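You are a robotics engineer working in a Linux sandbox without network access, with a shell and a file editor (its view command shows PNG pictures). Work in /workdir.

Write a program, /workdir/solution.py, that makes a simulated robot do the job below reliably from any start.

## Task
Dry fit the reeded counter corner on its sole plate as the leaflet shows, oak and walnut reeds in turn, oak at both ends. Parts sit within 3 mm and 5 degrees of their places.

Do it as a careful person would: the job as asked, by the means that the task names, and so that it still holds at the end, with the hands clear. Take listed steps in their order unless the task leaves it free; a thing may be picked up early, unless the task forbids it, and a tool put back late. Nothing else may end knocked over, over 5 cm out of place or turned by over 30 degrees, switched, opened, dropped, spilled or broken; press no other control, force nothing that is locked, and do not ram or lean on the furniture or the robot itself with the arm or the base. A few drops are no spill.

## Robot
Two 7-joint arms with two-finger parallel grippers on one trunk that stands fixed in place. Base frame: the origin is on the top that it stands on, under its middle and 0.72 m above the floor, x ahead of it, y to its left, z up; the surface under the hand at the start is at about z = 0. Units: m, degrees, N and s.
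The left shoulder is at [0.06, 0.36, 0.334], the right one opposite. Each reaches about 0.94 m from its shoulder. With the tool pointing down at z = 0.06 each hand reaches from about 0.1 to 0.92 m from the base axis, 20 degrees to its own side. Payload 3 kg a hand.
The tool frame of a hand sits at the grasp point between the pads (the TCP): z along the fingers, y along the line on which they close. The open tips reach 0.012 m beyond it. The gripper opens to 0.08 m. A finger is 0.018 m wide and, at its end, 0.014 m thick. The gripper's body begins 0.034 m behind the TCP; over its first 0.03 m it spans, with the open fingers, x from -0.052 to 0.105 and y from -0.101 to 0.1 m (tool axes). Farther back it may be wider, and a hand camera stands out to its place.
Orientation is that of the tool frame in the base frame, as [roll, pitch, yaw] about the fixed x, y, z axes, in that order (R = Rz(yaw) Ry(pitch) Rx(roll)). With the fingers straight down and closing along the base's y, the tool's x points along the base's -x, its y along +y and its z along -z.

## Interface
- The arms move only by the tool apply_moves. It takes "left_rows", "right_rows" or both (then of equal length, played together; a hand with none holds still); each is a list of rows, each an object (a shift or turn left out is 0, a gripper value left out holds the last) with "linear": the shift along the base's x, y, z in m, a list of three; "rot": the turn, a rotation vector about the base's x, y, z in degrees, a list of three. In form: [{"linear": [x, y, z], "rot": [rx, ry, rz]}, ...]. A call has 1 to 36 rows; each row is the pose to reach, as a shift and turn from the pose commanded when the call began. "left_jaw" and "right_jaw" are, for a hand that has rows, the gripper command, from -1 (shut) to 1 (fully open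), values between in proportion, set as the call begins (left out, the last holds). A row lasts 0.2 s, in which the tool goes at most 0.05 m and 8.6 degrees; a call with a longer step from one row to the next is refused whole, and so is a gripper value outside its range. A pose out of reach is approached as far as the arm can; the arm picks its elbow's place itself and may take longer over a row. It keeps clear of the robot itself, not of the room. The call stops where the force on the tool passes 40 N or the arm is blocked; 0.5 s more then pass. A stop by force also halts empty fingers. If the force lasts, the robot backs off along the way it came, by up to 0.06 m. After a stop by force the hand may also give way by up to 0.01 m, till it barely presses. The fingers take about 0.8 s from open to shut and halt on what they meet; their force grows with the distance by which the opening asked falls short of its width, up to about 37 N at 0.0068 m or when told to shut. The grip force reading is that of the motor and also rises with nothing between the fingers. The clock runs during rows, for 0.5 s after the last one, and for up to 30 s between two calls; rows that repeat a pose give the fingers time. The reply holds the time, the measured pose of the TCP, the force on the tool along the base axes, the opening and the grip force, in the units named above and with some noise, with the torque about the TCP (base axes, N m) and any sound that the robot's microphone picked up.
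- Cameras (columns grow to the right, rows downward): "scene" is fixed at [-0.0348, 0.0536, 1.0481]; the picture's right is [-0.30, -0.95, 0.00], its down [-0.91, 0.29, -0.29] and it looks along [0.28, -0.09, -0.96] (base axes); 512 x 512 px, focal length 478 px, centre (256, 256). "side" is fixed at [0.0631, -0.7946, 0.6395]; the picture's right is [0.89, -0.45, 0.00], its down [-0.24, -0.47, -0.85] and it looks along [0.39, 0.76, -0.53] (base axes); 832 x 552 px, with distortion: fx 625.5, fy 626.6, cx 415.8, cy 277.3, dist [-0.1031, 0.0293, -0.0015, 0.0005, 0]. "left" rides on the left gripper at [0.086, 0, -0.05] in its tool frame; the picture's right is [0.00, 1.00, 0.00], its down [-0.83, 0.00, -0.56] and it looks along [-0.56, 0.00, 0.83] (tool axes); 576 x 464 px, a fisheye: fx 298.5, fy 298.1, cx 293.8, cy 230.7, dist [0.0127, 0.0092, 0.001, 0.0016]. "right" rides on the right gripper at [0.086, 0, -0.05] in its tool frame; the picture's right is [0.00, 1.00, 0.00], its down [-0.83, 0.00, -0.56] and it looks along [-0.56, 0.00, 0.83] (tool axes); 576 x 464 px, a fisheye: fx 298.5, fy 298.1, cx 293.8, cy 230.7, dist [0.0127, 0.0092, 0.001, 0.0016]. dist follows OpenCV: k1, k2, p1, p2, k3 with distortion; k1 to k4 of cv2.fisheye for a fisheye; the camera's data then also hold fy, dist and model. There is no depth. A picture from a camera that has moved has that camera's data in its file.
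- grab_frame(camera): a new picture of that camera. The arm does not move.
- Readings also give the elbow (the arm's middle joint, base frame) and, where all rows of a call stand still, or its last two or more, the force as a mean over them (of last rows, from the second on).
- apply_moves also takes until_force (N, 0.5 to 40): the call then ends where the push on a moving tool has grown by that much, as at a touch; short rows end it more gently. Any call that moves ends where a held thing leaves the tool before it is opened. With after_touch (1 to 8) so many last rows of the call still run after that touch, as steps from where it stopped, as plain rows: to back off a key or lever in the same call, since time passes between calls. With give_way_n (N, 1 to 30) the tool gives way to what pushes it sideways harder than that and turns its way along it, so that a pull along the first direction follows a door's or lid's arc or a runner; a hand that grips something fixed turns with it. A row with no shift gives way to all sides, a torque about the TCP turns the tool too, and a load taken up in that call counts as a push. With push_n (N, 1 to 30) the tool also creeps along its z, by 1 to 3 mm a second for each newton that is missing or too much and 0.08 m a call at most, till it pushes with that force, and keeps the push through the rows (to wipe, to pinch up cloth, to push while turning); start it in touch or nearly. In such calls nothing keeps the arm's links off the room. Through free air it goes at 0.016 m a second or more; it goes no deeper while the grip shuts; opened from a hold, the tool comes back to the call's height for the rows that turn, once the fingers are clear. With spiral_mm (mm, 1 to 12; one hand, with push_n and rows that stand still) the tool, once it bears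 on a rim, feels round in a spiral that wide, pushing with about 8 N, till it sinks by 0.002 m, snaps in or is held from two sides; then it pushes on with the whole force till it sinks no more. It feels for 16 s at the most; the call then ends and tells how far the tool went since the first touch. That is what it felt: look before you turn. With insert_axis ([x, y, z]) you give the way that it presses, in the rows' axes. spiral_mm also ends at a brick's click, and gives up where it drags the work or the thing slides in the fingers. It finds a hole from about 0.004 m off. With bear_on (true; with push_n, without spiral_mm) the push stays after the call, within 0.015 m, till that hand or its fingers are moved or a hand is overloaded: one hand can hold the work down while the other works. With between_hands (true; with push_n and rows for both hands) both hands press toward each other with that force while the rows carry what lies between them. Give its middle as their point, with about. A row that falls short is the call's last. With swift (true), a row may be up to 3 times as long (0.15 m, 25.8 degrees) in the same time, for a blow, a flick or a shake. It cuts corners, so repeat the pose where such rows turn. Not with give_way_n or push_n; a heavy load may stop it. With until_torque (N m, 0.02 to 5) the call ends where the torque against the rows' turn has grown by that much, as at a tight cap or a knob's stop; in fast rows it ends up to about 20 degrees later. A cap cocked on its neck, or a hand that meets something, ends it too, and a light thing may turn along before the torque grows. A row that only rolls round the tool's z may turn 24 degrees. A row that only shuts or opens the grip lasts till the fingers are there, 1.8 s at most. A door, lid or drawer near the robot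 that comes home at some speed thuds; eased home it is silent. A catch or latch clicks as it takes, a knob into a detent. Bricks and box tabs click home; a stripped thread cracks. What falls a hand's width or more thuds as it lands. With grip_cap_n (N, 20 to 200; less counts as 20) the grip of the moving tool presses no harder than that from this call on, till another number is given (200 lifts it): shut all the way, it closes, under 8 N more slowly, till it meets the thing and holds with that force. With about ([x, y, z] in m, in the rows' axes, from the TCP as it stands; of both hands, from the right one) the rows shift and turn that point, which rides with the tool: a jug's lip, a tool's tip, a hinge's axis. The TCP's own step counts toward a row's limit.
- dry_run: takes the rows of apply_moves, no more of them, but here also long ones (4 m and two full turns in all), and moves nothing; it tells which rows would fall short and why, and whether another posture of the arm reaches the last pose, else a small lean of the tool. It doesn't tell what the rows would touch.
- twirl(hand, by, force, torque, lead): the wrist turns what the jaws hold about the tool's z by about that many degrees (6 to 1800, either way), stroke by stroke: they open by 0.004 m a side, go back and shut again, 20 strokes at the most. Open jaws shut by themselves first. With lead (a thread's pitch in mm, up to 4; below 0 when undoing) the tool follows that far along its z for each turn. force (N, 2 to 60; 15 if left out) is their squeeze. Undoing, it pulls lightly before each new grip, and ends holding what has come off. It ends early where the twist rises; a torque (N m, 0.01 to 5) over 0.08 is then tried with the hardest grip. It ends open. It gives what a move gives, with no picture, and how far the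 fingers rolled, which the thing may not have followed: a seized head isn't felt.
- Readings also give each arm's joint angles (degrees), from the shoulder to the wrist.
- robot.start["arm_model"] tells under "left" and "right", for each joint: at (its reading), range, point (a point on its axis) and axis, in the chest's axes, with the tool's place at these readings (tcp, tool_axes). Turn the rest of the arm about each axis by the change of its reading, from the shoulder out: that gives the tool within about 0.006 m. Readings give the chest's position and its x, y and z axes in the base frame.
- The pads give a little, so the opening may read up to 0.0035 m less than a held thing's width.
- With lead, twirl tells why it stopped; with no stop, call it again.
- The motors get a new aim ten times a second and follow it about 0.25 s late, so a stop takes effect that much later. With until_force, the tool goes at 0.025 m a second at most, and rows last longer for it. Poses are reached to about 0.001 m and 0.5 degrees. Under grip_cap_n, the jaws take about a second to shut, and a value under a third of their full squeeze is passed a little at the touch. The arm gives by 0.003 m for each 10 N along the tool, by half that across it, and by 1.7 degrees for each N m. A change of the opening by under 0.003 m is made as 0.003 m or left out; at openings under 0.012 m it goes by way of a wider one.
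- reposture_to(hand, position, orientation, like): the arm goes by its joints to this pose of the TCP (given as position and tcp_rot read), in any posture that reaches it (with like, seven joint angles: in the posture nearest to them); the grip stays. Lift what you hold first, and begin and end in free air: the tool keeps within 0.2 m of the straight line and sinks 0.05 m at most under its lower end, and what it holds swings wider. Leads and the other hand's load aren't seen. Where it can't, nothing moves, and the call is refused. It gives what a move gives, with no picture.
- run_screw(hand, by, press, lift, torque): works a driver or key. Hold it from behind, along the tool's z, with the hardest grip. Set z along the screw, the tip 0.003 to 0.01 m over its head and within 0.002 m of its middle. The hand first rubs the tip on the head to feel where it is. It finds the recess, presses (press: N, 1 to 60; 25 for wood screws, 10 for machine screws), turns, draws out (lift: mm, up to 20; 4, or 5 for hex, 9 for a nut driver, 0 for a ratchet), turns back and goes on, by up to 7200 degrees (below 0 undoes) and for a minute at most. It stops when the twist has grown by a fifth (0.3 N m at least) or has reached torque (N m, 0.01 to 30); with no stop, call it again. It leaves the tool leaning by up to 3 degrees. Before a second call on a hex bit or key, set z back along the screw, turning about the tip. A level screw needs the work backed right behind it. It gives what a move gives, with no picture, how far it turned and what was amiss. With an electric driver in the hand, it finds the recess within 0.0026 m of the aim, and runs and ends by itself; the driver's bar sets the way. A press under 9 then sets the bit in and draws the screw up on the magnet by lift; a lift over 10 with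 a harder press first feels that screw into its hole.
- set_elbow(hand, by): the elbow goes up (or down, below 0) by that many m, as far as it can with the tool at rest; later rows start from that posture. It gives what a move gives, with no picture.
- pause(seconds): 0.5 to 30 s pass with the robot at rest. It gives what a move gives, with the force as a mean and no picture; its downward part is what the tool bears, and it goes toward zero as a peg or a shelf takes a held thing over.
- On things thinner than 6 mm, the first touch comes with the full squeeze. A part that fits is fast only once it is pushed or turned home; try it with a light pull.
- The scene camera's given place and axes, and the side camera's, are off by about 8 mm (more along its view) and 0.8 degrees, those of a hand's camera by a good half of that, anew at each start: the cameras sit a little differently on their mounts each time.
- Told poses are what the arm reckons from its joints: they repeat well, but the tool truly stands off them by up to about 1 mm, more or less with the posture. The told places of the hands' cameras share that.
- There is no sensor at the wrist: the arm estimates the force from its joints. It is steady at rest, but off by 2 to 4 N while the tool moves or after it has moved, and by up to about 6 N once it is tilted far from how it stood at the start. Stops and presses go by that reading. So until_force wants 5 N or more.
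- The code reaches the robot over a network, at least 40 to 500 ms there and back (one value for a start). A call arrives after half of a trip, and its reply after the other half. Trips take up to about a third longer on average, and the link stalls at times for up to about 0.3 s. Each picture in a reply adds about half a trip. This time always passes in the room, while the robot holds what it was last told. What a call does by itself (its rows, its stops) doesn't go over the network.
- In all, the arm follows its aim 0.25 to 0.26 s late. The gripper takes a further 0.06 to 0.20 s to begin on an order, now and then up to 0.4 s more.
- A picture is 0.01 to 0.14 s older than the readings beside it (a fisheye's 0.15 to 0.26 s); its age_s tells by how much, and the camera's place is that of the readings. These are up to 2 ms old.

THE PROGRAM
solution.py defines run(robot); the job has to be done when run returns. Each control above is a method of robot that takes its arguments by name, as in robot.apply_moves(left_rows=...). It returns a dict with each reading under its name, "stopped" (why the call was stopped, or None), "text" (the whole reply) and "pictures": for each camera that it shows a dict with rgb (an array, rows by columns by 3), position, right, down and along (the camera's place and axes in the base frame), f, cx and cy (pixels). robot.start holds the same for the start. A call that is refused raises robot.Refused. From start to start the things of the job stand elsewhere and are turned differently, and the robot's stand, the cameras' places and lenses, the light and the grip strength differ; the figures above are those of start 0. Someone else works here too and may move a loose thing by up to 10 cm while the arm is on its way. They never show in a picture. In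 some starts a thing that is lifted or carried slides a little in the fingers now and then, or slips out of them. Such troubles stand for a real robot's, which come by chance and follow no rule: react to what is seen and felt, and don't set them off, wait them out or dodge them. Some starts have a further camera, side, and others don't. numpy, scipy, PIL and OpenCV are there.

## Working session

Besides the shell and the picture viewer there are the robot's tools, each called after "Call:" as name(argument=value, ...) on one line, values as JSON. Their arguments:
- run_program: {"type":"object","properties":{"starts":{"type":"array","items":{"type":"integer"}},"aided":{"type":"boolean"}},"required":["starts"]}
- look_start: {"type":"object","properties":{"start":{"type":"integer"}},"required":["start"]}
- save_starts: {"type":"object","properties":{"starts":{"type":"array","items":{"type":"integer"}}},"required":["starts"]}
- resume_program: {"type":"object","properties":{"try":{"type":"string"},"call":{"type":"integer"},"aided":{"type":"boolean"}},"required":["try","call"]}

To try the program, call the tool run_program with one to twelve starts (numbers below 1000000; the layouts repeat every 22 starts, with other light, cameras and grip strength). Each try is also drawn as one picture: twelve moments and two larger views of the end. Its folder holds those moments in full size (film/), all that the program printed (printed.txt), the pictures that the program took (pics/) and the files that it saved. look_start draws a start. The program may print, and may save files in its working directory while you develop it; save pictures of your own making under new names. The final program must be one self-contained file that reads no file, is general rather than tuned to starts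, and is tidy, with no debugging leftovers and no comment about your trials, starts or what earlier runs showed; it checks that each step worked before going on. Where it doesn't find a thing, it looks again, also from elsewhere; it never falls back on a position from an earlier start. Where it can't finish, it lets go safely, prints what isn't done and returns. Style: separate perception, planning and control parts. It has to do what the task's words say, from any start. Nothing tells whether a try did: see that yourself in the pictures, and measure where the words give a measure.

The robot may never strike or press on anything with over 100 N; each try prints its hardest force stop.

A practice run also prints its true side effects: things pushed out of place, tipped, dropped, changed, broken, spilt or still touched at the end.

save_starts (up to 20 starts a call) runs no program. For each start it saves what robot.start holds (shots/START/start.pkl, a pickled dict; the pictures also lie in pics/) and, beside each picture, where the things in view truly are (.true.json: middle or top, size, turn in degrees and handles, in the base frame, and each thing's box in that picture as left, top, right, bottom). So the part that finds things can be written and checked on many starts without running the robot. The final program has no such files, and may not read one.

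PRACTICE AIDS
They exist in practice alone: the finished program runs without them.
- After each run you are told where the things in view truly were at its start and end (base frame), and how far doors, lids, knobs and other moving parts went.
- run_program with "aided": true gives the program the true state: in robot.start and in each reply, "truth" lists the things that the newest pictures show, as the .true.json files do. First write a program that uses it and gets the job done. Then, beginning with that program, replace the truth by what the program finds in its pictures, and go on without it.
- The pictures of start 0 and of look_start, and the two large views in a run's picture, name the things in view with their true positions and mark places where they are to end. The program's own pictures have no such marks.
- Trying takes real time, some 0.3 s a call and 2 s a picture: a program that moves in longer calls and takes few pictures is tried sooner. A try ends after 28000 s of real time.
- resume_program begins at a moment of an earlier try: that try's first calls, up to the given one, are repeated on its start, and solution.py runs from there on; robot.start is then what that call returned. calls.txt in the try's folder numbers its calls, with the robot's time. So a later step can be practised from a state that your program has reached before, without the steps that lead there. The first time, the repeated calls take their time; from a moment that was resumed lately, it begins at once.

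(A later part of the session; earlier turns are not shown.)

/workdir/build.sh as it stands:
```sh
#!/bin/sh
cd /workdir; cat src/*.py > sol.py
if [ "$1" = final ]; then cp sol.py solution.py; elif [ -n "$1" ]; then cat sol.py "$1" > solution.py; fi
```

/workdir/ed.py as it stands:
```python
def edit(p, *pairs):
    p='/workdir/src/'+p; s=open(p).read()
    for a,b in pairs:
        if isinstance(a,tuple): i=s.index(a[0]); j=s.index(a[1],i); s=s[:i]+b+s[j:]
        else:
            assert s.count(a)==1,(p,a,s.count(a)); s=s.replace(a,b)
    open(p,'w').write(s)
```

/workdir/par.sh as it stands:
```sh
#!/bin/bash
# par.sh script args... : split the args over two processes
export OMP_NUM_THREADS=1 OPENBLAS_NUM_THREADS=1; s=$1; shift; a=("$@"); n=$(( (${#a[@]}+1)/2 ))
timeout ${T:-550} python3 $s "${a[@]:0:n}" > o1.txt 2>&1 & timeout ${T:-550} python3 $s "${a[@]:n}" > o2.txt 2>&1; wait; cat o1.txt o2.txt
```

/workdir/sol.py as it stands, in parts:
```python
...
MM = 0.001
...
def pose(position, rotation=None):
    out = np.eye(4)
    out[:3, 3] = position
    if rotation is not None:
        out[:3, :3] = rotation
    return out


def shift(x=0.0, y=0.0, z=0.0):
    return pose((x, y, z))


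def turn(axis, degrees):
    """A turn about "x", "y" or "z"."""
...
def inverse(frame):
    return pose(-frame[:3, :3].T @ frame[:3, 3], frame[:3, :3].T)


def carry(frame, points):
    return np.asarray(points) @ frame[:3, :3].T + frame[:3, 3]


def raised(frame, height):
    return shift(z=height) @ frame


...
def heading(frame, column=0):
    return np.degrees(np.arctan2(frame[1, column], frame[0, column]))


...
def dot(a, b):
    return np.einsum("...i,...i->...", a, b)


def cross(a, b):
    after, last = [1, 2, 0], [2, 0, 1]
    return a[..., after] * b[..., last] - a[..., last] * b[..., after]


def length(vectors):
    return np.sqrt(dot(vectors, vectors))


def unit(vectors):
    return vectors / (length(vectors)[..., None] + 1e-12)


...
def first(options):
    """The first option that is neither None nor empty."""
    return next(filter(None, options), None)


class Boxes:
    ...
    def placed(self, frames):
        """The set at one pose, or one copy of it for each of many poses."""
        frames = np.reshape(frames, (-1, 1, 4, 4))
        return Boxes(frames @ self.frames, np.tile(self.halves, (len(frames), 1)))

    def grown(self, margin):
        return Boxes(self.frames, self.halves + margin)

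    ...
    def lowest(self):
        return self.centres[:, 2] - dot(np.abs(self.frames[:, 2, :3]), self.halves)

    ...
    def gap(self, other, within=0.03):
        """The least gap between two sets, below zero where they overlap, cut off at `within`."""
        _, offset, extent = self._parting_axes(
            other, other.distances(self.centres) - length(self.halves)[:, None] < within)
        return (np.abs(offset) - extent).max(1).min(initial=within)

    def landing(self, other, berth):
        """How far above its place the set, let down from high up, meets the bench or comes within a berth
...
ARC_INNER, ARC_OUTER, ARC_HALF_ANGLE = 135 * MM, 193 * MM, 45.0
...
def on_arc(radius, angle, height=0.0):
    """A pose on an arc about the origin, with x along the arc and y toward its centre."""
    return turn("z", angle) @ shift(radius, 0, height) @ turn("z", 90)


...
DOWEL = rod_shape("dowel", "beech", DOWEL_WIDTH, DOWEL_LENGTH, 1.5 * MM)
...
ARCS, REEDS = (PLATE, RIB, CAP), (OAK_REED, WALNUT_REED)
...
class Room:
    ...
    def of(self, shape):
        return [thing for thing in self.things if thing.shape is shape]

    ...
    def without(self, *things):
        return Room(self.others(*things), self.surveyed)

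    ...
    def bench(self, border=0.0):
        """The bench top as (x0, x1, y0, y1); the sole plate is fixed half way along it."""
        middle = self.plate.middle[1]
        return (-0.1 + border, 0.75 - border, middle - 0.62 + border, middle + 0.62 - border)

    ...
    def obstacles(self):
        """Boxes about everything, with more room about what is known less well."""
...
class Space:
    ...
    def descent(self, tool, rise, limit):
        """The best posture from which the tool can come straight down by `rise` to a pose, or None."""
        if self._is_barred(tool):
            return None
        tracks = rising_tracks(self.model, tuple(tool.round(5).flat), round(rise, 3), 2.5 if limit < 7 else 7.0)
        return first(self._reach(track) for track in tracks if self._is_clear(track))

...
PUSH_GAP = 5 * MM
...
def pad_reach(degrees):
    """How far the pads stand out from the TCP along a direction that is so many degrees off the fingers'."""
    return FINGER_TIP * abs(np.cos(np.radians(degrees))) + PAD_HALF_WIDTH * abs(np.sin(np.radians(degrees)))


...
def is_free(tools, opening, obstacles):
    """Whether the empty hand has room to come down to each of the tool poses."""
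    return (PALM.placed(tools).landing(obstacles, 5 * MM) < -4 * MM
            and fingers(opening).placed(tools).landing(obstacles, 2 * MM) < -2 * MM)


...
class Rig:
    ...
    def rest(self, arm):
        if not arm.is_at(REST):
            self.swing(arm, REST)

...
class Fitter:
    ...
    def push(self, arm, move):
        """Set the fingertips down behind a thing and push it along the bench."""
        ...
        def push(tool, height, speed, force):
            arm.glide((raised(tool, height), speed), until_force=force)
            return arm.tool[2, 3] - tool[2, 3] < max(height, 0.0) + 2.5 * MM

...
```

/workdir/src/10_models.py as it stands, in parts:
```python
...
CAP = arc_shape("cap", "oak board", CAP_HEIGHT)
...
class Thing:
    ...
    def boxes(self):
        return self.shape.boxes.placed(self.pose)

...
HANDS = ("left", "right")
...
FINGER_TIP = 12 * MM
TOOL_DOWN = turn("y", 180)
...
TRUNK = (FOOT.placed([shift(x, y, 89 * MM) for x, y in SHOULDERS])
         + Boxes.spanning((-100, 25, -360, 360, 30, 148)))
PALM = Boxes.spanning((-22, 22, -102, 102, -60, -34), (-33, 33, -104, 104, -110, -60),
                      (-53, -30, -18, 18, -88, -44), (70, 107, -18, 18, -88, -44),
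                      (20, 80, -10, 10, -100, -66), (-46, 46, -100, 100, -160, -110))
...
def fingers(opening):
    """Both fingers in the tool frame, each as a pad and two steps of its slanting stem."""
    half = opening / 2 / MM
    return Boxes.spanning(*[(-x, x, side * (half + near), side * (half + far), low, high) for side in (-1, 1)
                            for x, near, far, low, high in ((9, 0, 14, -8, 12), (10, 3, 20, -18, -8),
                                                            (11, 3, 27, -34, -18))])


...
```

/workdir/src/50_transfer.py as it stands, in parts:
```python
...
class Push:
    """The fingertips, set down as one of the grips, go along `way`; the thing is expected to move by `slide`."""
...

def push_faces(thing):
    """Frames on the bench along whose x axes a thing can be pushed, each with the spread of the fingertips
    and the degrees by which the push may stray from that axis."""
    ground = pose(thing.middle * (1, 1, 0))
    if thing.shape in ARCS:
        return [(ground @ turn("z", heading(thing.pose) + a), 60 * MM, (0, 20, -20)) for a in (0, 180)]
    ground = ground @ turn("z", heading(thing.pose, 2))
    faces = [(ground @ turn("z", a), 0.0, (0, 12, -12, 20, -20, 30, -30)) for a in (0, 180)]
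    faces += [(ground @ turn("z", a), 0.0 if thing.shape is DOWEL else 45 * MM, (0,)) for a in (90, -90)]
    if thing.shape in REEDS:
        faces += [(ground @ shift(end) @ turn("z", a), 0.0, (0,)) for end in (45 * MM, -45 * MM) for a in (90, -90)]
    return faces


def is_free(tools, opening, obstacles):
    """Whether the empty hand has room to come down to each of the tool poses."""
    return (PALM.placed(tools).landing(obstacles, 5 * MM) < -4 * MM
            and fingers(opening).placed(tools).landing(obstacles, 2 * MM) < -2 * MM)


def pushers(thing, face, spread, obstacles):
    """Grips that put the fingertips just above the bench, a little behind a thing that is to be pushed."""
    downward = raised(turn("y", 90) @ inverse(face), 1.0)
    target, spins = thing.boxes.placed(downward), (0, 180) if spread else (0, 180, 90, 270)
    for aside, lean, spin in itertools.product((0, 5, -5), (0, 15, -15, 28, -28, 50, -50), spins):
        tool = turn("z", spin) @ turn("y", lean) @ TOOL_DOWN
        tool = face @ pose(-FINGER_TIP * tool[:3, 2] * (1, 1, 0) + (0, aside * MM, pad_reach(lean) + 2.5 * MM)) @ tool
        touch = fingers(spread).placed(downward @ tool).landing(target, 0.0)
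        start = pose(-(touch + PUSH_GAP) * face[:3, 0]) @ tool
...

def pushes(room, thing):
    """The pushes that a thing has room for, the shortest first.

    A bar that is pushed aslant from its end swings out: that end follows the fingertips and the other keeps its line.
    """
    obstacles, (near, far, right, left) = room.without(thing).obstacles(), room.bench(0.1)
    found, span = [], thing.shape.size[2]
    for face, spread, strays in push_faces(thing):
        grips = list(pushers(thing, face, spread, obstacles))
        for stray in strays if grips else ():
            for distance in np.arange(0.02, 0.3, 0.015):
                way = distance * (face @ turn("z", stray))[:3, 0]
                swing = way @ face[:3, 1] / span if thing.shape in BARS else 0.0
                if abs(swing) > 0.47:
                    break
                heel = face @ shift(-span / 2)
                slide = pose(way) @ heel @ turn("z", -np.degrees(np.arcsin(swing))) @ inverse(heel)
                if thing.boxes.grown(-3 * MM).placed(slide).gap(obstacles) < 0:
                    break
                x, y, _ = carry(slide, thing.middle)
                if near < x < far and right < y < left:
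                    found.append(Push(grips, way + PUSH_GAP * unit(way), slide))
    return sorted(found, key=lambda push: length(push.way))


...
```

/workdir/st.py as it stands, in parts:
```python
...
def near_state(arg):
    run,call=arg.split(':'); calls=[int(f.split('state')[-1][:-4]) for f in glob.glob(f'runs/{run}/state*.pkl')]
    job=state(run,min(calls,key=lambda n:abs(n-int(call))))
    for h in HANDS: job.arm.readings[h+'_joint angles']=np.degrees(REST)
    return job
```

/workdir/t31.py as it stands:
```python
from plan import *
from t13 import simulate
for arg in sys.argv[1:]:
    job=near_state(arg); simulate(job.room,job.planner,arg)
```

View /workdir/v/a.png

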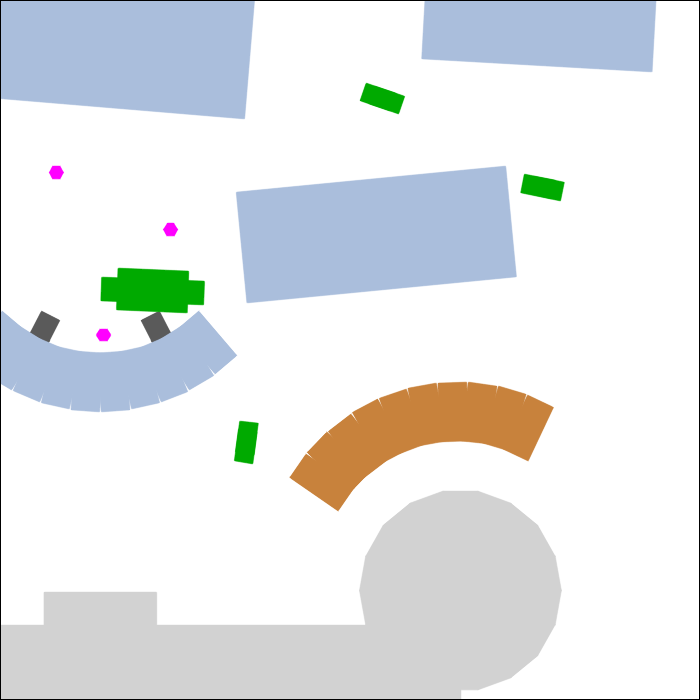

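```bash
cd /workdir && cat src/40_motion.py && grep -n "TRUNK\b" src/*.py | head; grep -n "^PALM" -A12 src/*.py
```

```text
# =============================================================================
# Planning: motions of an arm
# =============================================================================

TRAVEL_HEIGHT = 0.15
EASY_POSTURE = 0.7
# The room to keep between the arms: the robot asks for more in a swing than in a straight move.
ARM_BERTH, SWING_BERTH = 22 * MM, 44 * MM
# How far back the upper arm may lean in a swing.
BACKMOST = np.radians(-48)


def posture_cost(model, postures):
    """Low for postures that are far from the joints' ends and little twisted."""
    cramp = (np.clip(25 - model.margins(postures), 0, None) ** 2).sum(-1) / 250
    return cramp + 0.5 * (postures[..., [2, 4]] ** 2).sum(-1)


def easy_postures(model, tool, limit):
    """The postures for a tool pose that cost less than a limit, the easiest first."""
    postures = model.postures(tool)
    costs = posture_cost(model, postures)
    order = np.argsort(costs)
    postures = postures[order[costs[order] < limit + EASY_POSTURE]]
    postures = postures[model.margins(postures).min(1) > 3]
    return postures[model.own_gap(postures) > 0]


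@lru_cache(maxsize=20000)
def rising_tracks(model, tool, rise, limit):
    """A few unlike ways for an arm to take its tool straight up from a pose (given as a flat tuple)."""
    tool, tried, tracks = np.reshape(tool, (4, 4)), [], []
    for joints in easy_postures(model, tool, limit):
        if len(tried) < 5 and all(np.abs(joints - other).max() > 0.3 for other in tried):
            tried.append(joints)
            track = model.follow(joints, [raised(tool, h) for h in np.linspace(0, rise, 3)])
            if track is not None and model.margins(track).min() > 3 and model.own_gap(track).min() > 0:
                tracks.append(track)
    return tracks


@dataclass
class Reach:
    """A posture to swing to, and how awkward it is."""
    joints: np.ndarray
    cost: float


class Space:
    """The room that one arm has to move in, given the obstacles and where the other arm is."""

    def __init__(self, model, present, obstacles, other_centres, other_radii, barred=()):
        self.model, self.present, self.obstacles, self.barred = model, present, obstacles, barred
        self.other_centres, self.other_radii = other_centres, other_radii

    def _ball_gaps(self, centres, radii):
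        """The gaps of balls from the room and from the other arm."""
        points = centres.reshape(-1, 3)
        close = self.obstacles[self.obstacles.distances(points[::3]).min(0) < 0.2]
        room = np.minimum(close.distances(points).min(1, initial=1.0), points[:, 2])
        arm = (length(points[:, None] - self.other_centres) - self.other_radii).min(1)
        return room.reshape(centres.shape[:-1]) - radii, arm.reshape(centres.shape[:-1]) - radii

    def _is_clear(self, track):
        """Whether the links are safely clear along a rising track; the hand is only checked against the robot."""
        links = self.model.ball_links
        room, arm = self._ball_gaps(self.model.balls(track)[:, links > 1], self.model.ball_radii[links > 1])
        return room[:, links[links > 1] < 7].min() > 10 * MM and arm.min() > ARM_BERTH and track[-1, 1] > BACKMOST

    def _is_barred(self, tool):
        """Whether the hand has already failed at about this place and turn."""
        steps = [difference(barred, tool) for barred in self.barred]
        return any(length(step[:2]) < 8 * MM and length(step[3:]) < 0.4 for step in steps)

    def travel_gap(self, joints, load):
        """Above zero where the arm, the hand and its load (a thing in the tool's frame) may swing freely."""
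        links, tools = self.model.ball_links, self.model.forward(joints)
        centres, radii = self.model.balls(joints)[:, links > 1], self.model.ball_radii[links > 1]
        carried = PALM + fingers(JAW_OPEN)
        if load:
            core = carry(load.pose, load.shape.skin)
            centres = np.concatenate([centres, times(tools[:, None, :3, :3], core) + tools[:, None, :3, 3]], 1)
            radii = np.r_[radii, np.full(len(core), load.shape.size[0] / 2)]
            carried = carried + load.boxes
        room, arm = self._ball_gaps(centres, radii)
        column = length(centres[:, np.sum(links > 1):, :2] - self.model.shoulder[:2]) - radii[np.sum(links > 1):]
        height = carried.placed(tools).lowest().reshape(len(joints), -1).min(1)
        return np.min([room.min(1) - 15 * MM, arm.min(1) - SWING_BERTH, self.model.own_gap(joints),
                       column.min(1, initial=1.0) - 85 * MM, height - TRAVEL_HEIGHT + 20 * MM,
                       0.3 * (joints[:, 1] - BACKMOST)], 0)

    def _reach(self, track):
        """The reach for the last posture of a track."""
        cost = posture_cost(self.model, track).max() + 0.03 * dot(track[-1] - self.present, track[-1] - self.present)
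        return Reach(track[-1], max(0.0, cost - EASY_POSTURE))

    def stand(self, tool, load=None):
        """The best posture for a tool pose in free air, or None."""
        postures = [] if self._is_barred(tool) else easy_postures(self.model, tool, 2.5)[::2]
        clear = postures[self.travel_gap(postures, load) > 0] if len(postures) else []
        return first(self._reach(joints[None]) for joints in clear)

    def descent(self, tool, rise, limit):
        """The best posture from which the tool can come straight down by `rise` to a pose, or None."""
        if self._is_barred(tool):
            return None
        tracks = rising_tracks(self.model, tuple(tool.round(5).flat), round(rise, 3), 2.5 if limit < 7 else 7.0)
        return first(self._reach(track) for track in tracks if self._is_clear(track))

    def backed_off(self, joints):
        """A posture with the tool drawn level away from the other arm till a swing may begin or end there."""
        for _ in range(4):
            apart = self.model.balls(joints)[:, None] - self.other_centres
            gaps = length(apart) - self.model.ball_radii[:, None] - self.other_radii
            away = unit(apart.reshape(-1, 3)[gaps.argmin()] * (1, 1, 0))
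            track = self.model.follow(joints, [pose(20 * MM * away) @ self.model.forward(joints)])
            if gaps.min() > SWING_BERTH or track is None or self.model.margins(track).min() < 3:
                break
            joints = track[-1]
        return joints

    def route(self, start, goal, load, rng, direct=True):
        """Postures through which the arm can swing to the goal in straight lines of its joints, or None."""
        least = min(0.0, self.travel_gap(np.array([start, goal]), load).min() - 4 * MM)

        def free(a, b):
            return self.travel_gap(np.linspace(a, b, 3 + int(np.abs(b - a).max() / 0.07)), load).min() >= least

        def span(*postures):
            return length(np.diff(postures, axis=0)).sum()

        if direct and free(start, goal):
            return self._split(start, goal)
        outward, inward = [], []
        for spread in (0.15, 0.3, 0.5, 0.8, 1.2):
            vias = start + rng.uniform(-0.1, 1.1, (150, 1)) * (goal - start) + rng.normal(0, spread, (150, 7))
            vias = vias[self.model.margins(vias).min(1) > 8]
            vias = vias[self.travel_gap(vias, load) > 10 * MM] if len(vias) else vias
            for via in sorted(vias, key=lambda v: span(start, v, goal))[:25]:
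                there, onward = free(start, via), free(via, goal)
                if there and onward:
                    return self._split(start, via) + self._split(via, goal)
                outward += [via] * int(there)
                inward += [via] * int(onward)
            for a, b in sorted(itertools.product(outward, inward), key=lambda ab: span(start, *ab, goal))[:40]:
                if free(a, b):
                    return self._split(start, a) + self._split(a, b) + self._split(b, goal)
        return None

    def _split(self, start, end):
        """Cut a swing into pieces in which the tool neither bows out nor sags more than the robot allows."""
        places = self.model.forward(np.linspace(start, end, 13))[:, :3, 3]
        bow = length(places - np.linspace(places[0], places[-1], 13)).max()
        if bow < 0.16 and places[:, 2].min() > places[[0, -1], 2].min() - 0.035:
            return [end]
        return self._split(start, (start + end) / 2) + self._split((start + end) / 2, end)


def viewpoint(target, azimuth, distance, slope=26.0):
    """The tool pose at which the camera, facing along an azimuth, sees a target `slope` degrees off the vertical."""
    tool = turn("z", azimuth) @ turn("y", 26.0 - slope) @ TOOL_DOWN
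    ray = carry(turn("z", azimuth) @ turn("y", -slope), -UP)
    return pose(target - distance * ray - carry(tool, CAMERA_MOUNT[:3, 3])) @ tool


src/10_models.py:275:TRUNK = (FOOT.placed([shift(x, y, 89 * MM) for x, y in SHOULDERS])
src/35_room.py:71:        sets = [CAMERA_POST, TRUNK] + [thing.boxes.grown(BERTHS.get(thing.shape, 0.0)) for thing in self.things]
src/50_transfer.py:195:        if load.boxes.placed(end).landing(TRUNK, 1 * MM) < 5 * MM:
src/10_models.py:277:PALM = Boxes.spanning((-22, 22, -102, 102, -60, -34), (-33, 33, -104, 104, -110, -60),
src/10_models.py-278-                      (-53, -30, -18, 18, -88, -44), (70, 107, -18, 18, -88, -44),
src/10_models.py-279-                      (20, 80, -10, 10, -100, -66), (-46, 46, -100, 100, -160, -110))
src/10_models.py-280-
src/10_models.py-281-
src/10_models.py-282-@lru_cache(maxsize=256)
src/10_models.py-283-def fingers(opening):
src/10_models.py-284-    """Both fingers in the tool frame, each as a pad and two steps of its slanting stem."""
src/10_models.py-285-    half = opening / 2 / MM
src/10_models.py-286-    return Boxes.spanning(*[(-x, x, side * (half + near), side * (half + far), low, high) for side in (-1, 1)
src/10_models.py-287-                            for x, near, far, low, high in ((9, 0, 14, -8, 12), (10, 3, 20, -18, -8),
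src/10_models.py-288-                                                            (11, 3, 27, -34, -18))])
src/10_models.py-289-
```

```bash
cd /workdir && sed -n 268,277p src/10_models.py; cat > t34.py <<'EOF'
from plan import *
job=near_state('024_start40:68'); room=job.room
cap=room.of(CAP)[0]; ob=room.without(cap).obstacles()
spaces={h:job.planner.space_for(h,ob) for h in HANDS}
ground=pose(cap.pose[:3,3]*(1,1,0))
for ang in (0,15,-15,30,-30,40,-40):
  face=ground@turn('z',heading(cap.pose)+ang)@shift(.16)
  for spread in (0.,.03,.06):
    downward = raised(turn("y", 90) @ inverse(face), 1.0); target=cap.boxes.placed(downward)
    out=[]
    for high in (2.5,10):
     for lean in (15,22,28,35,-15,-22,-28,-35,-50,50):
      for spin in (0,180):
        tool = turn("z", spin) @ turn("y", lean) @ TOOL_DOWN
        tool = face @ pose(-FINGER_TIP * tool[:3, 2] * (1, 1, 0) + (0, 0, pad_reach(lean) + high * MM)) @ tool
        touch = fingers(spread).placed(downward @ tool).landing(target, 0.0)
        start = pose(-(touch + PUSH_GAP) * face[:3, 0]) @ tool
        a=PALM.placed(downward @ tool).landing(target, 3 * MM) < touch - 5 * MM; g=PALM.placed(start).gap(TRUNK); 
        if a and g>-0.004 and PALM.placed(start).lowest().min()>0.004: out.append((high,lean,spin,round(g*1e3),is_free(start,spread,ob),[h[0] for h in HANDS if spaces[h].descent(start,.15,15.)]))
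    print(ang,spread,out)
EOF
python3 t34.py
```

```text
REST = np.radians([15, -44, 0, 95, 0, 110, -45])
CAMERA_MOUNT = shift(0.0864, 0, -0.0503) @ turn("y", -34.2) @ turn("z", 90)
CAMERA_POST = Boxes.spanning((-60, 58, -56, 56, 0, 110), (-110, 10, -35, 35, 0, 300), (-150, -20, -45, 45, 0, 1000),
                             (-200, 60, -130, 130, 930, 1200))
SHOULDERS = np.array([[0.06, 0.36], [0.06, -0.36]])
# The arms' round feet and the trunk between them. They overhang the bench, so flat things can lie beneath.
FOOT = Boxes([turn("z", a) for a in range(0, 180, 20)], [(99 * MM, 17.5 * MM, 59 * MM)] * 9)
TRUNK = (FOOT.placed([shift(x, y, 89 * MM) for x, y in SHOULDERS])
         + Boxes.spanning((-100, 25, -360, 360, 30, 148)))
PALM = Boxes.spanning((-22, 22, -102, 102, -60, -34), (-33, 33, -104, 104, -110, -60),
0 0.0 [(10, -22, 180, 3, np.False_, ['l'])]
0 0.03 [(10, -22, 180, 0, np.False_, ['l'])]
0 0.06 [(10, -22, 180, -4, np.False_, ['l'])]
15 0.0 [(10, -22, 180, 2, np.False_, ['l'])]
15 0.03 [(10, -22, 180, -1, np.False_, ['l'])]
15 0.06 []
-15 0.0 [(10, -15, 180, -4, np.False_, ['l']), (10, -22, 180, 4, np.False_, ['l'])]
-15 0.03 [(10, -22, 180, 1, np.False_, ['l'])]
-15 0.06 [(10, -22, 180, -3, np.False_, ['l'])]
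30 0.0 [(10, -22, 180, 1, np.False_, ['l'])]
30 0.03 [(10, -22, 180, -2, np.False_, ['l'])]
30 0.06 []
-30 0.0 [(10, -22, 180, 1, np.False_, ['l'])]
-30 0.03 [(10, -22, 180, -1, np.False_, ['l'])]
-30 0.06 []
40 0.0 [(10, -22, 180, -1, np.False_, ['l'])]
40 0.03 [(10, -22, 180, -3, np.False_, ['l'])]
40 0.06 []
-40 0.0 [(10, -22, 180, 0, np.False_, [])]
-40 0.03 [(10, -22, 180, -2, np.False_, [])]
-40 0.06 []
```

```bash
cd /workdir && cat > e.py <<'EOF'
from ed import edit
edit('50_transfer.py',
(('def push_faces(thing):','def is_free('),'''def push_faces(thing):
    """Frames at the spots where a thing can be pushed, with x pointing into it; each with the spread of the
    fingertips and the degrees by which the push may stray from that direction."""
    if thing.shape in ARCS:
        ground, strays = pose(thing.pose[:3, 3] * (1, 1, 0)) @ turn("z", heading(thing.pose)), (0, 20, -20)
        walls = [ground @ shift(ARC_INNER), ground @ shift(ARC_OUTER) @ turn("z", 180)]
        ends = [ground @ on_arc((ARC_INNER + ARC_OUTER) / 2, side * ARC_HALF_ANGLE) @ turn("z", 90 + 90 * side)
                for side in (1, -1)]
        return [(wall, 60 * MM, strays) for wall in walls] + [(end, 0.0, strays) for end in ends]
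    ground = pose(thing.middle * (1, 1, 0)) @ turn("z", heading(thing.pose, 2))
    faces = [(ground @ turn("z", a) @ shift(-thing.shape.size[2] / 2), 0.0, (0, 12, -12, 20, -20, 30, -30))
             for a in (0, 180)]
    faces += [(ground @ turn("z", a), 0.0 if thing.shape is DOWEL else 45 * MM, (0,)) for a in (90, -90)]
    if thing.shape in REEDS:
        faces += [(ground @ shift(end) @ turn("z", a), 0.0, (0,)) for end in (45 * MM, -45 * MM) for a in (90, -90)]
    return faces


def trailed(thing, spot, way):
    """How a thing slides on the bench when one spot of it is moved along a way and friction holds back the rest."""
    spread = 0.075 if thing.shape in ARCS else 0.28 * thing.shape.size[2]
    lever, angle = (spot - thing.middle) * (1, 1, 0), 0.0
    for _ in range(8):
        angle += np.degrees(cross(carry(turn("z", angle), lever), way / 8)[2] / (dot(lever, lever) + spread ** 2))
    return pose(spot + way) @ turn("z", angle) @ pose(-spot)


'''),
(('def pushes(room, thing):','# ====='),'''def pushes(room, thing):
    """The pushes that a thing has room for, the shortest first."""
    obstacles, (near, far, right, left) = room.without(thing).obstacles(), room.bench(0.1)
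    found = []
    for face, spread, strays in push_faces(thing):
        grips = list(pushers(thing, face, spread, obstacles))
        for stray in strays if grips else ():
            for distance in np.arange(0.02, 0.3, 0.015):
                way = distance * (face @ turn("z", stray))[:3, 0]
                slide = pose(way) if thing.shape.round and not stray else trailed(thing, face[:3, 3], way)
                if abs(heading(slide)) > 28 or thing.boxes.grown(-3 * MM).placed(slide).gap(obstacles) < 0:
                    break
                x, y, _ = carry(slide, thing.middle)
                if near < x < far and right < y < left:
                    found.append(Push(grips, way + PUSH_GAP * unit(way), slide))
    return sorted(found, key=lambda push: length(push.way))


'''))
EOF
python3 e.py; ./build.sh; grep -n "def middle" -B2 -A6 src/*.py; grep -n "def heading" -A4 src/00*; T=560 ./par.sh t31.py 024_start40:68 024_start41:232 024_start41:66 024_start26:470 024_start24:411 024_start36:135 2>&1 | cut -c1-220 | tail -70
```

```text
src/10_models.py-243-
src/10_models.py-244-    @property
src/10_models.py:245:    def middle(self):
src/10_models.py-246-        return self.boxes.centres.mean(0)
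src/10_models.py-247-
src/10_models.py-248-    @property
src/10_models.py-249-    def lying(self):
src/10_models.py-250-        return self.shape in BARS and lean_of(self.pose) > 20
src/10_models.py-251-
90:def heading(frame, column=0):
91-    return np.degrees(np.arctan2(frame[1, column], frame[0, column]))
92-
93-
94-def lean_of(frame):
024_start40:68: PARK dowe:l 0.6/0.0/0.0[0.4  0.06 0.01] | PUSH cap:r 0.0/0.0/0.0 lean49 8s[ 0.22 -0.23  0.01] | stud:r 2.8/0.0/0.0 lean45 | 17s
024_start41:232: PARK stud:r 5.0/0.0/0.9 lean14 6s[ 0.48 -0.09  0.02] | PARK stud:l 3.0/0.0/0.0 lean14 8s[ 0.52 -0.05  0.05] | top :r 0.5/0.0/1.3 | dowe:r 1.3/2.0/0.4 lean29 | cap:r 3.9/1.6/0.0 lean30 | 24s
024_start41:66: PARK stud:l 3.8/0.0/0.0 lean11 6s[0.2  0.01 0.05] | PARK stud:r 5.8/0.0/0.0 6s[ 0.4  -0.09  0.01] | stud:l 1.3/0.0/0.0 lean30 | PARK stud:r 5.0/0.0/0.0 lean14[0.2  0.01 0.01] | PARK stud:r 1.7/0.4/0.0 lea
024_start26:470: dowe:r 1.6/0.0/0.0 | cap:l 0.5/0.0/1.3 | 4s
024_start24:411: PUSH oak :l 0.0/0.0/0.0 lean14 44s[0.56 0.56 0.01] | PUSH oak :l 0.0/0.0/0.0 lean14 7s[0.45 0.55 0.01] | oak :l 1.0/0.0/0.6 lean44 | waln:r 1.9/0.0/0.5 lean15 | dowe:r 3.1/0.0/0.3 | 61s
024_start36:135: PARK stud:l 4.0/0.0/0.0 4s[ 0.46 -0.15  0.01] | PARK stud:l 1.7/0.0/0.8 lean14 5s[0.36 0.13 0.05] | top :r 0.5/0.0/1.3 | dowe:l 2.5/0.0/0.5 lean14 | dowe:l 1.9/0.0/0.5 lean15 | cap:r 3.9/0.7/0.0 lean29 |
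```

```bash
cd /workdir; sed -n 150,307p src/30_search.py; sed -n 95,276p src/20_perception.py
```

```text
    """Fit a thing to several views: as it rests where that explains them, or else in any pose."""
    blockers, thing = boxes_of(others), set_down(thing, others)
    views = telling_views(views, thing, blockers)
    fit = fit_pose(views, thing, blockers, resting(doubt, 12), doubt)
    if thing.shape in LOOSE and len(views) > 1 and 0.3 < fit.support < 0.93:
        free = fit_pose(views, thing.at(fit.pose), blockers, (6 * MM,) * 3 + (10,) * 3, doubt)
        free = fit_pose(views, thing.at(free.pose), blockers, (3 * MM,) * 3 + (5,) * 3, doubt / 2)
        if free.support > fit.support + 0.05 and thing.at(free.pose).boxes.lowest().min() > -4 * MM:
            fit = replace(free, pose=set_down(thing.at(free.pose), others).pose)
    colour = colour_match(views, thing.shape.material, carry(fit.pose, thing.shape.skin), blockers)
    return Fit(fit.pose, fit.support * ramp(colour, 0.15, 0.6), fit.count)


def least_support(shape):
    """The share of its edges that must be borne out for a thing to count as seen."""
    return 0.6 if shape in BARS else 0.25 if shape is LEAFLET else 0.45


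def is_gone(views, thing, others):
    """Whether views that would show a thing well don't bear it out."""
    skin, blockers = carry(thing.pose, thing.shape.skin), boxes_of(others)
    views = [view for view in views if view.sees(skin, blockers).mean() > 0.7 and length(thing.middle - view.eye) < 0.55]
    return len(views) > 1 and not examine(views, thing, others, 4 * MM).holds(0.45)


def belies(view, thing, others):
    """Whether a view misses edges that it should show of a thing."""
    fit = fit_pose([view], thing, boxes_of(others), resting(2 * MM, 3), 3 * MM)
    return fit.count > 15 and fit.support < 0.3


def is_there(views, thing, others):
    """Whether views bear a thing out just where it is supposed to be."""
    fit = examine(views, thing, others, 3 * MM)
    return fit.holds(least_support(thing.shape)) and mismatch(thing, thing.at(fit.pose)) < 2.5 * MM


def as_it_stands(views, part, others):
    """A part that is in its slot, or else the loose reed whose top shows that its foot has missed the sole plate's hole."""
    proud = part.at(raised(part.pose, REED_DEPTH))
    blockers = boxes_of(others) + part.boxes.grown(3 * MM)
    if part.shape in REEDS and fit_pose(views, proud, blockers, (1.5 * MM,) * 3 + (1,) * 3, 3 * MM).holds(0.75):
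        return proud
    return part


def overlaps(thing, others):
    """Whether a thing takes room that one of the others has; holes aside."""
    solid = [other for other in others if not (thing.shape in BARS and lean_of(thing.pose) < 30
                                               and other.shape in ARCS + (RACK,))
             and not (thing.shape in ARCS and other.slot)]
    return thing.boxes.gap(boxes_of(solid)) < -6 * MM


class Search:
    """Finds things in a set of views; what is known already is taken to hide and to explain what lies there."""

    def __init__(self, views, known):
        self.views, self.known = views, list(known)
        self.depths = {view: view.depths(view.robot + boxes_of(known)) for view in views}

    def _accept(self, thing):
        self.known.append(thing)
        for view, depth in self.depths.items():
            np.minimum(depth, view.depths(thing.boxes), out=depth)

    def _candidates(self, shape, attitudes, region, count):
        """Things of a shape that might be there, a few for each place and no two of them alike."""
        chosen, middles, apart = [], np.zeros((0, 3)), 7 * MM if shape in BARS + ARCS else 16 * MM
        for frame in guesses(self.depths, boxes_of(self.known), shape, attitudes, region):
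            thing, middle = Thing(shape, frame), carry(frame, shape.skin.mean(0))
            near = np.flatnonzero(length(middles - middle) < max(shape.size[0], 20 * MM))
            if len(near) < 3 and all(mismatch(thing, chosen[k]) > apart for k in near):
                chosen, middles = chosen + [thing], np.r_[middles, [middle]]
                yield thing
            if len(chosen) == count:
                return

    def _round(self, shape, attitudes, region, wanted, support):
        rated = []
        for thing in self._candidates(shape, attitudes, region, 3 * wanted + 30):
            sure = [other for rating, other in rated if rating > 0.8]
            if len(sure) == wanted:
                break
            if not overlaps(thing, self.known + sure):
                fit = examine(self.views, thing, self.known, 7 * MM if shape in BARS else 12 * MM)
                if fit.holds(support):
                    rated.append((fit.support, thing.at(fit.pose)))
        found = []
        for _, thing in sorted(rated, key=lambda pair: -pair[0]):
            if len(found) < wanted and not overlaps(thing, self.known):
                self._accept(thing)
                found.append(thing)
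        return found

    def find(self, shape, wanted, region, awkward=False):
        """Up to so many things of a shape within (x0, x1, y0, y1)."""
        attitudes = awkward_attitudes(shape) if awkward else plain_attitudes(shape)
        found = []
        while len(found) < wanted:
            more = self._round(shape, attitudes, region, wanted - len(found), least_support(shape))
            if not more:
                break
            found += more
        return found

    def rough_plate(self, region):
        """The sole plate, before the cameras are calibrated: the bored arc that has no dowel holes."""
        unbored = np.array([on_arc(DOWEL_RADIUS, a, PLATE_HEIGHT)[:3, 3] for a in DOWEL_ANGLES])
        best, best_rating = None, 0.35
        for thing in self._candidates(PLATE, plain_attitudes(PLATE), region, 9):
            views = telling_views(self.views, thing, Boxes(), 3)
            fits = [fit_pose([view], thing, Boxes(), (0.02, 0.02, 0.006, 1, 1, 5), 12 * MM) for view in views]
            rating = sum(fit.support * colour_match([view], "plywood", carry(fit.pose, unbored), Boxes())
                         for view, fit in zip(views, fits)) / 3
            if rating > best_rating:
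                best, best_rating = thing.at(fit_pose(views, thing, Boxes(), resting(0.02, 5), 12 * MM).pose), rating
        return best


# =============================================================================
# Perception: parts in the hand and in their slots
# =============================================================================

def fit_load(view, load):
    """Where a load sits in the tool's frame. Between the pads it can slide, and pivot about the closing line.

    The held cap shows neither holes nor ends, so it is taken to have kept its place along its arc.
    """
    sideways = (0,) if load.shape is CAP else (0, 5, -5)
    freedom = (0.2 * MM if load.shape is CAP else 3 * MM, 0.5 * MM, 3 * MM, 0.7, 5, 0.7)
    frame = view.tool @ turn("y", np.degrees(np.arctan2(-view.tool[2, 0], -view.tool[2, 2])))

    def from_guess(pivot, across, down):
        moved = frame @ shift(across * MM, 0, down * MM) @ turn("y", pivot) @ inverse(frame)
        return fit_pose([view], load.at(moved @ view.tool @ load.pose), Boxes(), freedom, 4 * MM, frame)

    best = from_guess(0, 0, 0)
    if not best.holds(0.8):
        guesses = itertools.product((0, 5, -5, 10, -10, 16, -16, 24, -24), sideways, (0, 6, 12))
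        best = max([best] + [from_guess(*guess) for guess in guesses], key=lambda fit: fit.support * (fit.count > 8))
    return Fit(inverse(view.tool) @ best.pose, best.support, best.count)


def guide_offset(view, guide, blockers):
    """The small motion from where a fixed arc is taken to be to where a view shows it, or None."""
    fit = fit_pose([view], guide, blockers, (2 * MM, 2 * MM, 1.5 * MM, 0.15, 0.15, 0.7), 3 * MM)
    return fit.pose @ inverse(guide.pose) if fit.holds(0.6) and fit.count > 60 else None


def is_seated(view, part, blockers):
    """Whether a view shows a part down in its slot rather than perched on it."""
    freedom = (1 * MM, 1 * MM, 3 * MM, 1.5, 1.5, 1.5)
    home, proud = (fit_pose([view], part.at(raised(part.pose, height)), blockers, freedom, 3 * MM)
                   for height in (0.0, part.slot.entry))
    return home.holds(max(0.4, proud.support - 0.1)) and mismatch(part, part.at(home.pose)) < 3.5 * MM



    def sees(self, points, blockers, slack=1 * MM):
        """Which points lie in the picture with neither the robot nor a blocker in front of them."""
        seen = self.lens.covers(self.project(points))
        rays = points[seen] - self.eye
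        seen[seen] = (self.robot + blockers).hits(self.eye, unit(rays)) > length(rays) - slack
        return seen

    def depths(self, boxes):
        """A half-size picture of the distance to the nearest of the boxes."""
        rays = self.lens.coarse_rays
        return boxes.placed(inverse(self.camera)).hits(np.zeros(3), rays.reshape(-1, 3)).reshape(rays.shape[:2])


# =============================================================================
# Perception: fitting a model's edges to pictures
# =============================================================================

@dataclass
class Trace:
    """Edges found in one view: the model's points, the normals there and the pixels found."""
    view: View
    points: np.ndarray
    normals: np.ndarray
    pixels: np.ndarray
    weights: np.ndarray
    sharp: np.ndarray

    def misses(self, frame):
        """How many pixels each edge lies from the model, and how that changes as the model's point moves."""
        world = carry(frame, self.points)
        along = dot(self.view.project(world[:, None] + np.r_[np.zeros((1, 3)), 1e-5 * np.eye(3)]),
                    self.normals[:, None])
        return world, dot(self.pixels, self.normals) - along[:, 0], (along[:, 1:] - along[:, :1]) / 1e-5


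def visible_edges(view, thing, blockers):
    """Those samples of a thing's edges that a view should show, with the way out of the thing at each."""
    shape = thing.shape
    edges = shape.edges @ thing.pose[:3, :3].T
    edges[:, 0] += thing.pose[:3, 3]
    facing = dot(edges[:, 2:], view.eye - edges[:, :1]) > 0
    outline = facing[:, 0] != facing[:, 1]
    index = np.flatnonzero(np.where(shape.rims, facing[:, 0], outline))
    if shape is STUD:
        blockers = blockers + thing.boxes.grown(-1.6 * MM)
    index = index[view.sees(edges[index, 0], blockers)]
    outward = edges[index, 3] + np.where(shape.rims[index, None], 0.0, edges[index, 2])
    return index, edges[index, 0], edges[index, 1], outward, outline[index]


def trace_edges(view, thing, blockers, doubt):
    """Look for each visible edge of a thing within `doubt` metres of where it should be."""
    shape = thing.shape
    index, world, tangents, outward, outline = visible_edges(view, thing, blockers)
    if len(index) < 8:
        return None
    pixels = view.project(world)
    along = view.project(world + 1e-4 * tangents) - pixels
    weights = np.minimum(1.0, length(along) * shape.spacing / 1e-4 / 2.5)
    along = unit(along)
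    normals = along[:, ::-1] * (1, -1)
    normals *= np.sign(dot(view.project(world + 1e-4 * outward) - pixels, normals))[:, None]

    reach = np.clip(doubt * view.lens.focal[0] / np.median(length(world - view.eye)), 2.0, 16.0)
    steps = np.arange(-np.ceil(reach) - 3, np.ceil(reach) + 3.1, 0.5)
    line = pixels[:, None] + normals[:, None] * steps[:, None]
    colours = sum(lookup(view.image, line + k * along[:, None]) for k in (-1, 0, 1)) / 3
    slopes = 2 * gaussian_filter1d(colours, 1.0, axis=1, order=1) / (colours.mean((1, 2))[:, None, None] + 10)
    inside = np.roll(colours, 4, 1)
    darkening = np.maximum(-slopes[..., :2].mean(-1), 0)
    if shape.bright:
        strength = darkening
    else:
        like = view.likeness(shape.material, inside)
        own = unit((inside * (like[..., None] + 0.01)).sum(1))[:, None]
        shading = dot(slopes, own)
        tinting = length(slopes - shading[..., None] * own)
        strength = np.where(outline[:, None], np.hypot(2.5 * tinting, 0.3 * shading), darkening) * (0.3 + 0.7 * like)

    peaks = (strength >= np.roll(strength, 1, 1)) & (strength > np.roll(strength, -1, 1)) & (np.abs(steps) <= reach)
    best = (peaks * strength * np.exp(-0.5 * (steps / (0.7 * reach)) ** 2)).argmax(1).clip(1, len(steps) - 2)
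    rows = np.arange(len(best))
    before, top, after = (strength[rows, best + k] for k in (-1, 0, 1))
    offsets = steps[best] + 0.25 * np.clip((before - after) / (before - 2 * top + after - 1e-9), -1, 1)
    sharp = ramp(top, 0.025, 0.07) * peaks[rows, best]
    return Trace(view, shape.edges[index, 0], normals, pixels + normals * offsets[:, None], weights, sharp)


def trust(trace, misses, tolerance):
    """Weights that fade out faint edges and strays; neighbouring samples err alike, so each counts little."""
    return trace.weights * trace.sharp / (1 + (misses / tolerance) ** 2) ** 2


def tolerance_of(misses):
    return max(0.7, 2.0 * np.median(np.abs(misses)))


def narrowing(doubt):
    return [doubt, doubt / 1.5, doubt / 2.5, min(doubt / 4, 1.5 * MM), min(doubt / 4, 1 * MM)]


@dataclass
class Fit:
    """A fitted pose, the share of its visible edges that the pictures bear out, and how many those are."""
    pose: np.ndarray
    support: float
    count: float

    def holds(self, support=0.5):
        return self.support > support and self.count > 8


def support_of(traces, frame):
    total = sum(t.weights.sum() for t in traces)
    borne = sum((t.weights * t.sharp * ramp(-np.abs(t.misses(frame)[1]), -1.6, -0.8)).sum() for t in traces)
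    return Fit(frame, borne / max(total, 1e-9), total)


def fit_pose(views, thing, blockers, freedom, doubt, frame=None):
    """Move a thing until its edges lie on those of the views.

    `freedom` tells how far it may be expected to shift (m) and turn (degrees) along and about
    the axes of `frame`, which by default are the base's axes through its middle.
    """
    frame = pose(thing.middle) if frame is None else frame
    stiffness = np.diag(1 / np.maximum(np.r_[freedom[:3], np.radians(freedom[3:])], 1e-7) ** 2)
    start, moved, traces = inverse(frame) @ thing.pose, EYE, []
    for reach in narrowing(doubt):
        now = thing.at(frame @ moved @ start)
        traces = [t for t in (trace_edges(v, now, blockers, reach) for v in views) if t]
        for _ in range(3 if traces else 0):
            matrix, vector = stiffness.copy(), -stiffness @ untwist(moved)
            for trace in traces:
                world, misses, slopes = trace.misses(frame @ moved @ start)
                slopes = slopes @ frame[:3, :3]
                rows = np.c_[slopes, cross(carry(inverse(frame), world), slopes)]
                weighted = rows.T * trust(trace, misses, tolerance_of(misses))
                matrix, vector = matrix + weighted @ rows, vector + weighted @ misses
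            moved = twist(np.linalg.solve(matrix, vector)) @ moved
    fit = support_of(traces, frame @ moved @ start)
    if thing.shape.round:
        unspun = pose(fit.pose[:3, 3], thing.pose[:3, :3])
        fit.pose = tipped(unspun, fit.pose[:3, 3], thing.pose[:3, 2], fit.pose[:3, 2])
    return fit


def resting(distance, degrees):
    """The freedom of a thing that stays flat on what bears it."""
    return (distance, distance, 0, 0, 0, degrees)


def calibrate(views, plate, blockers):
    """Learn how a camera sits on its mount from views of the sole plate, and return the plate's fit."""
    lens = views[0].lens
    stiffness = np.diag(1 / np.r_[[0.008] * 3, np.radians([0.8] * 3), 1.0, 1.0, 1.0] ** 2)
    frame, middle = plate.pose, pose(plate.middle)
    for doubt in (12 * MM, 4 * MM):
        traces = []
        for view in views:
            alone = fit_pose([view], plate.at(frame), blockers, (doubt, doubt, doubt / 2, 0.7, 0.7, 4), doubt)
            if alone.holds(0.7) and alone.count > 120:
                traces.append(trace_edges(view, plate.at(alone.pose), blockers, 1 * MM))
        if len(traces) < 3:
            return Fit(frame, 0.0, 0.0)
        for _ in range(8):
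            matrix, vector = stiffness.copy(), -stiffness @ np.r_[untwist(lens.error), 0, 0, 0]
            tolerance = tolerance_of(np.concatenate([trace.misses(frame)[1] for trace in traces]))
            for trace in traces:
                world, misses, slopes = trace.misses(frame)
                camera = trace.view.camera
                local = slopes @ camera[:3, :3]
                rows = np.c_[-local, -cross(carry(inverse(camera), world), local),
                             slopes[:, :2], cross(world - middle[:3, 3], slopes)[:, 2]]
                weighted = rows.T * trust(trace, misses, tolerance)
                matrix, vector = matrix + weighted @ rows, vector + weighted @ misses
            step = np.linalg.solve(matrix, vector)
            lens.error = lens.error @ twist(step[:6])
            frame = middle @ twist(np.r_[step[6:8], 0, 0, 0, step[8]]) @ inverse(middle) @ frame
    return support_of(traces, frame)
```

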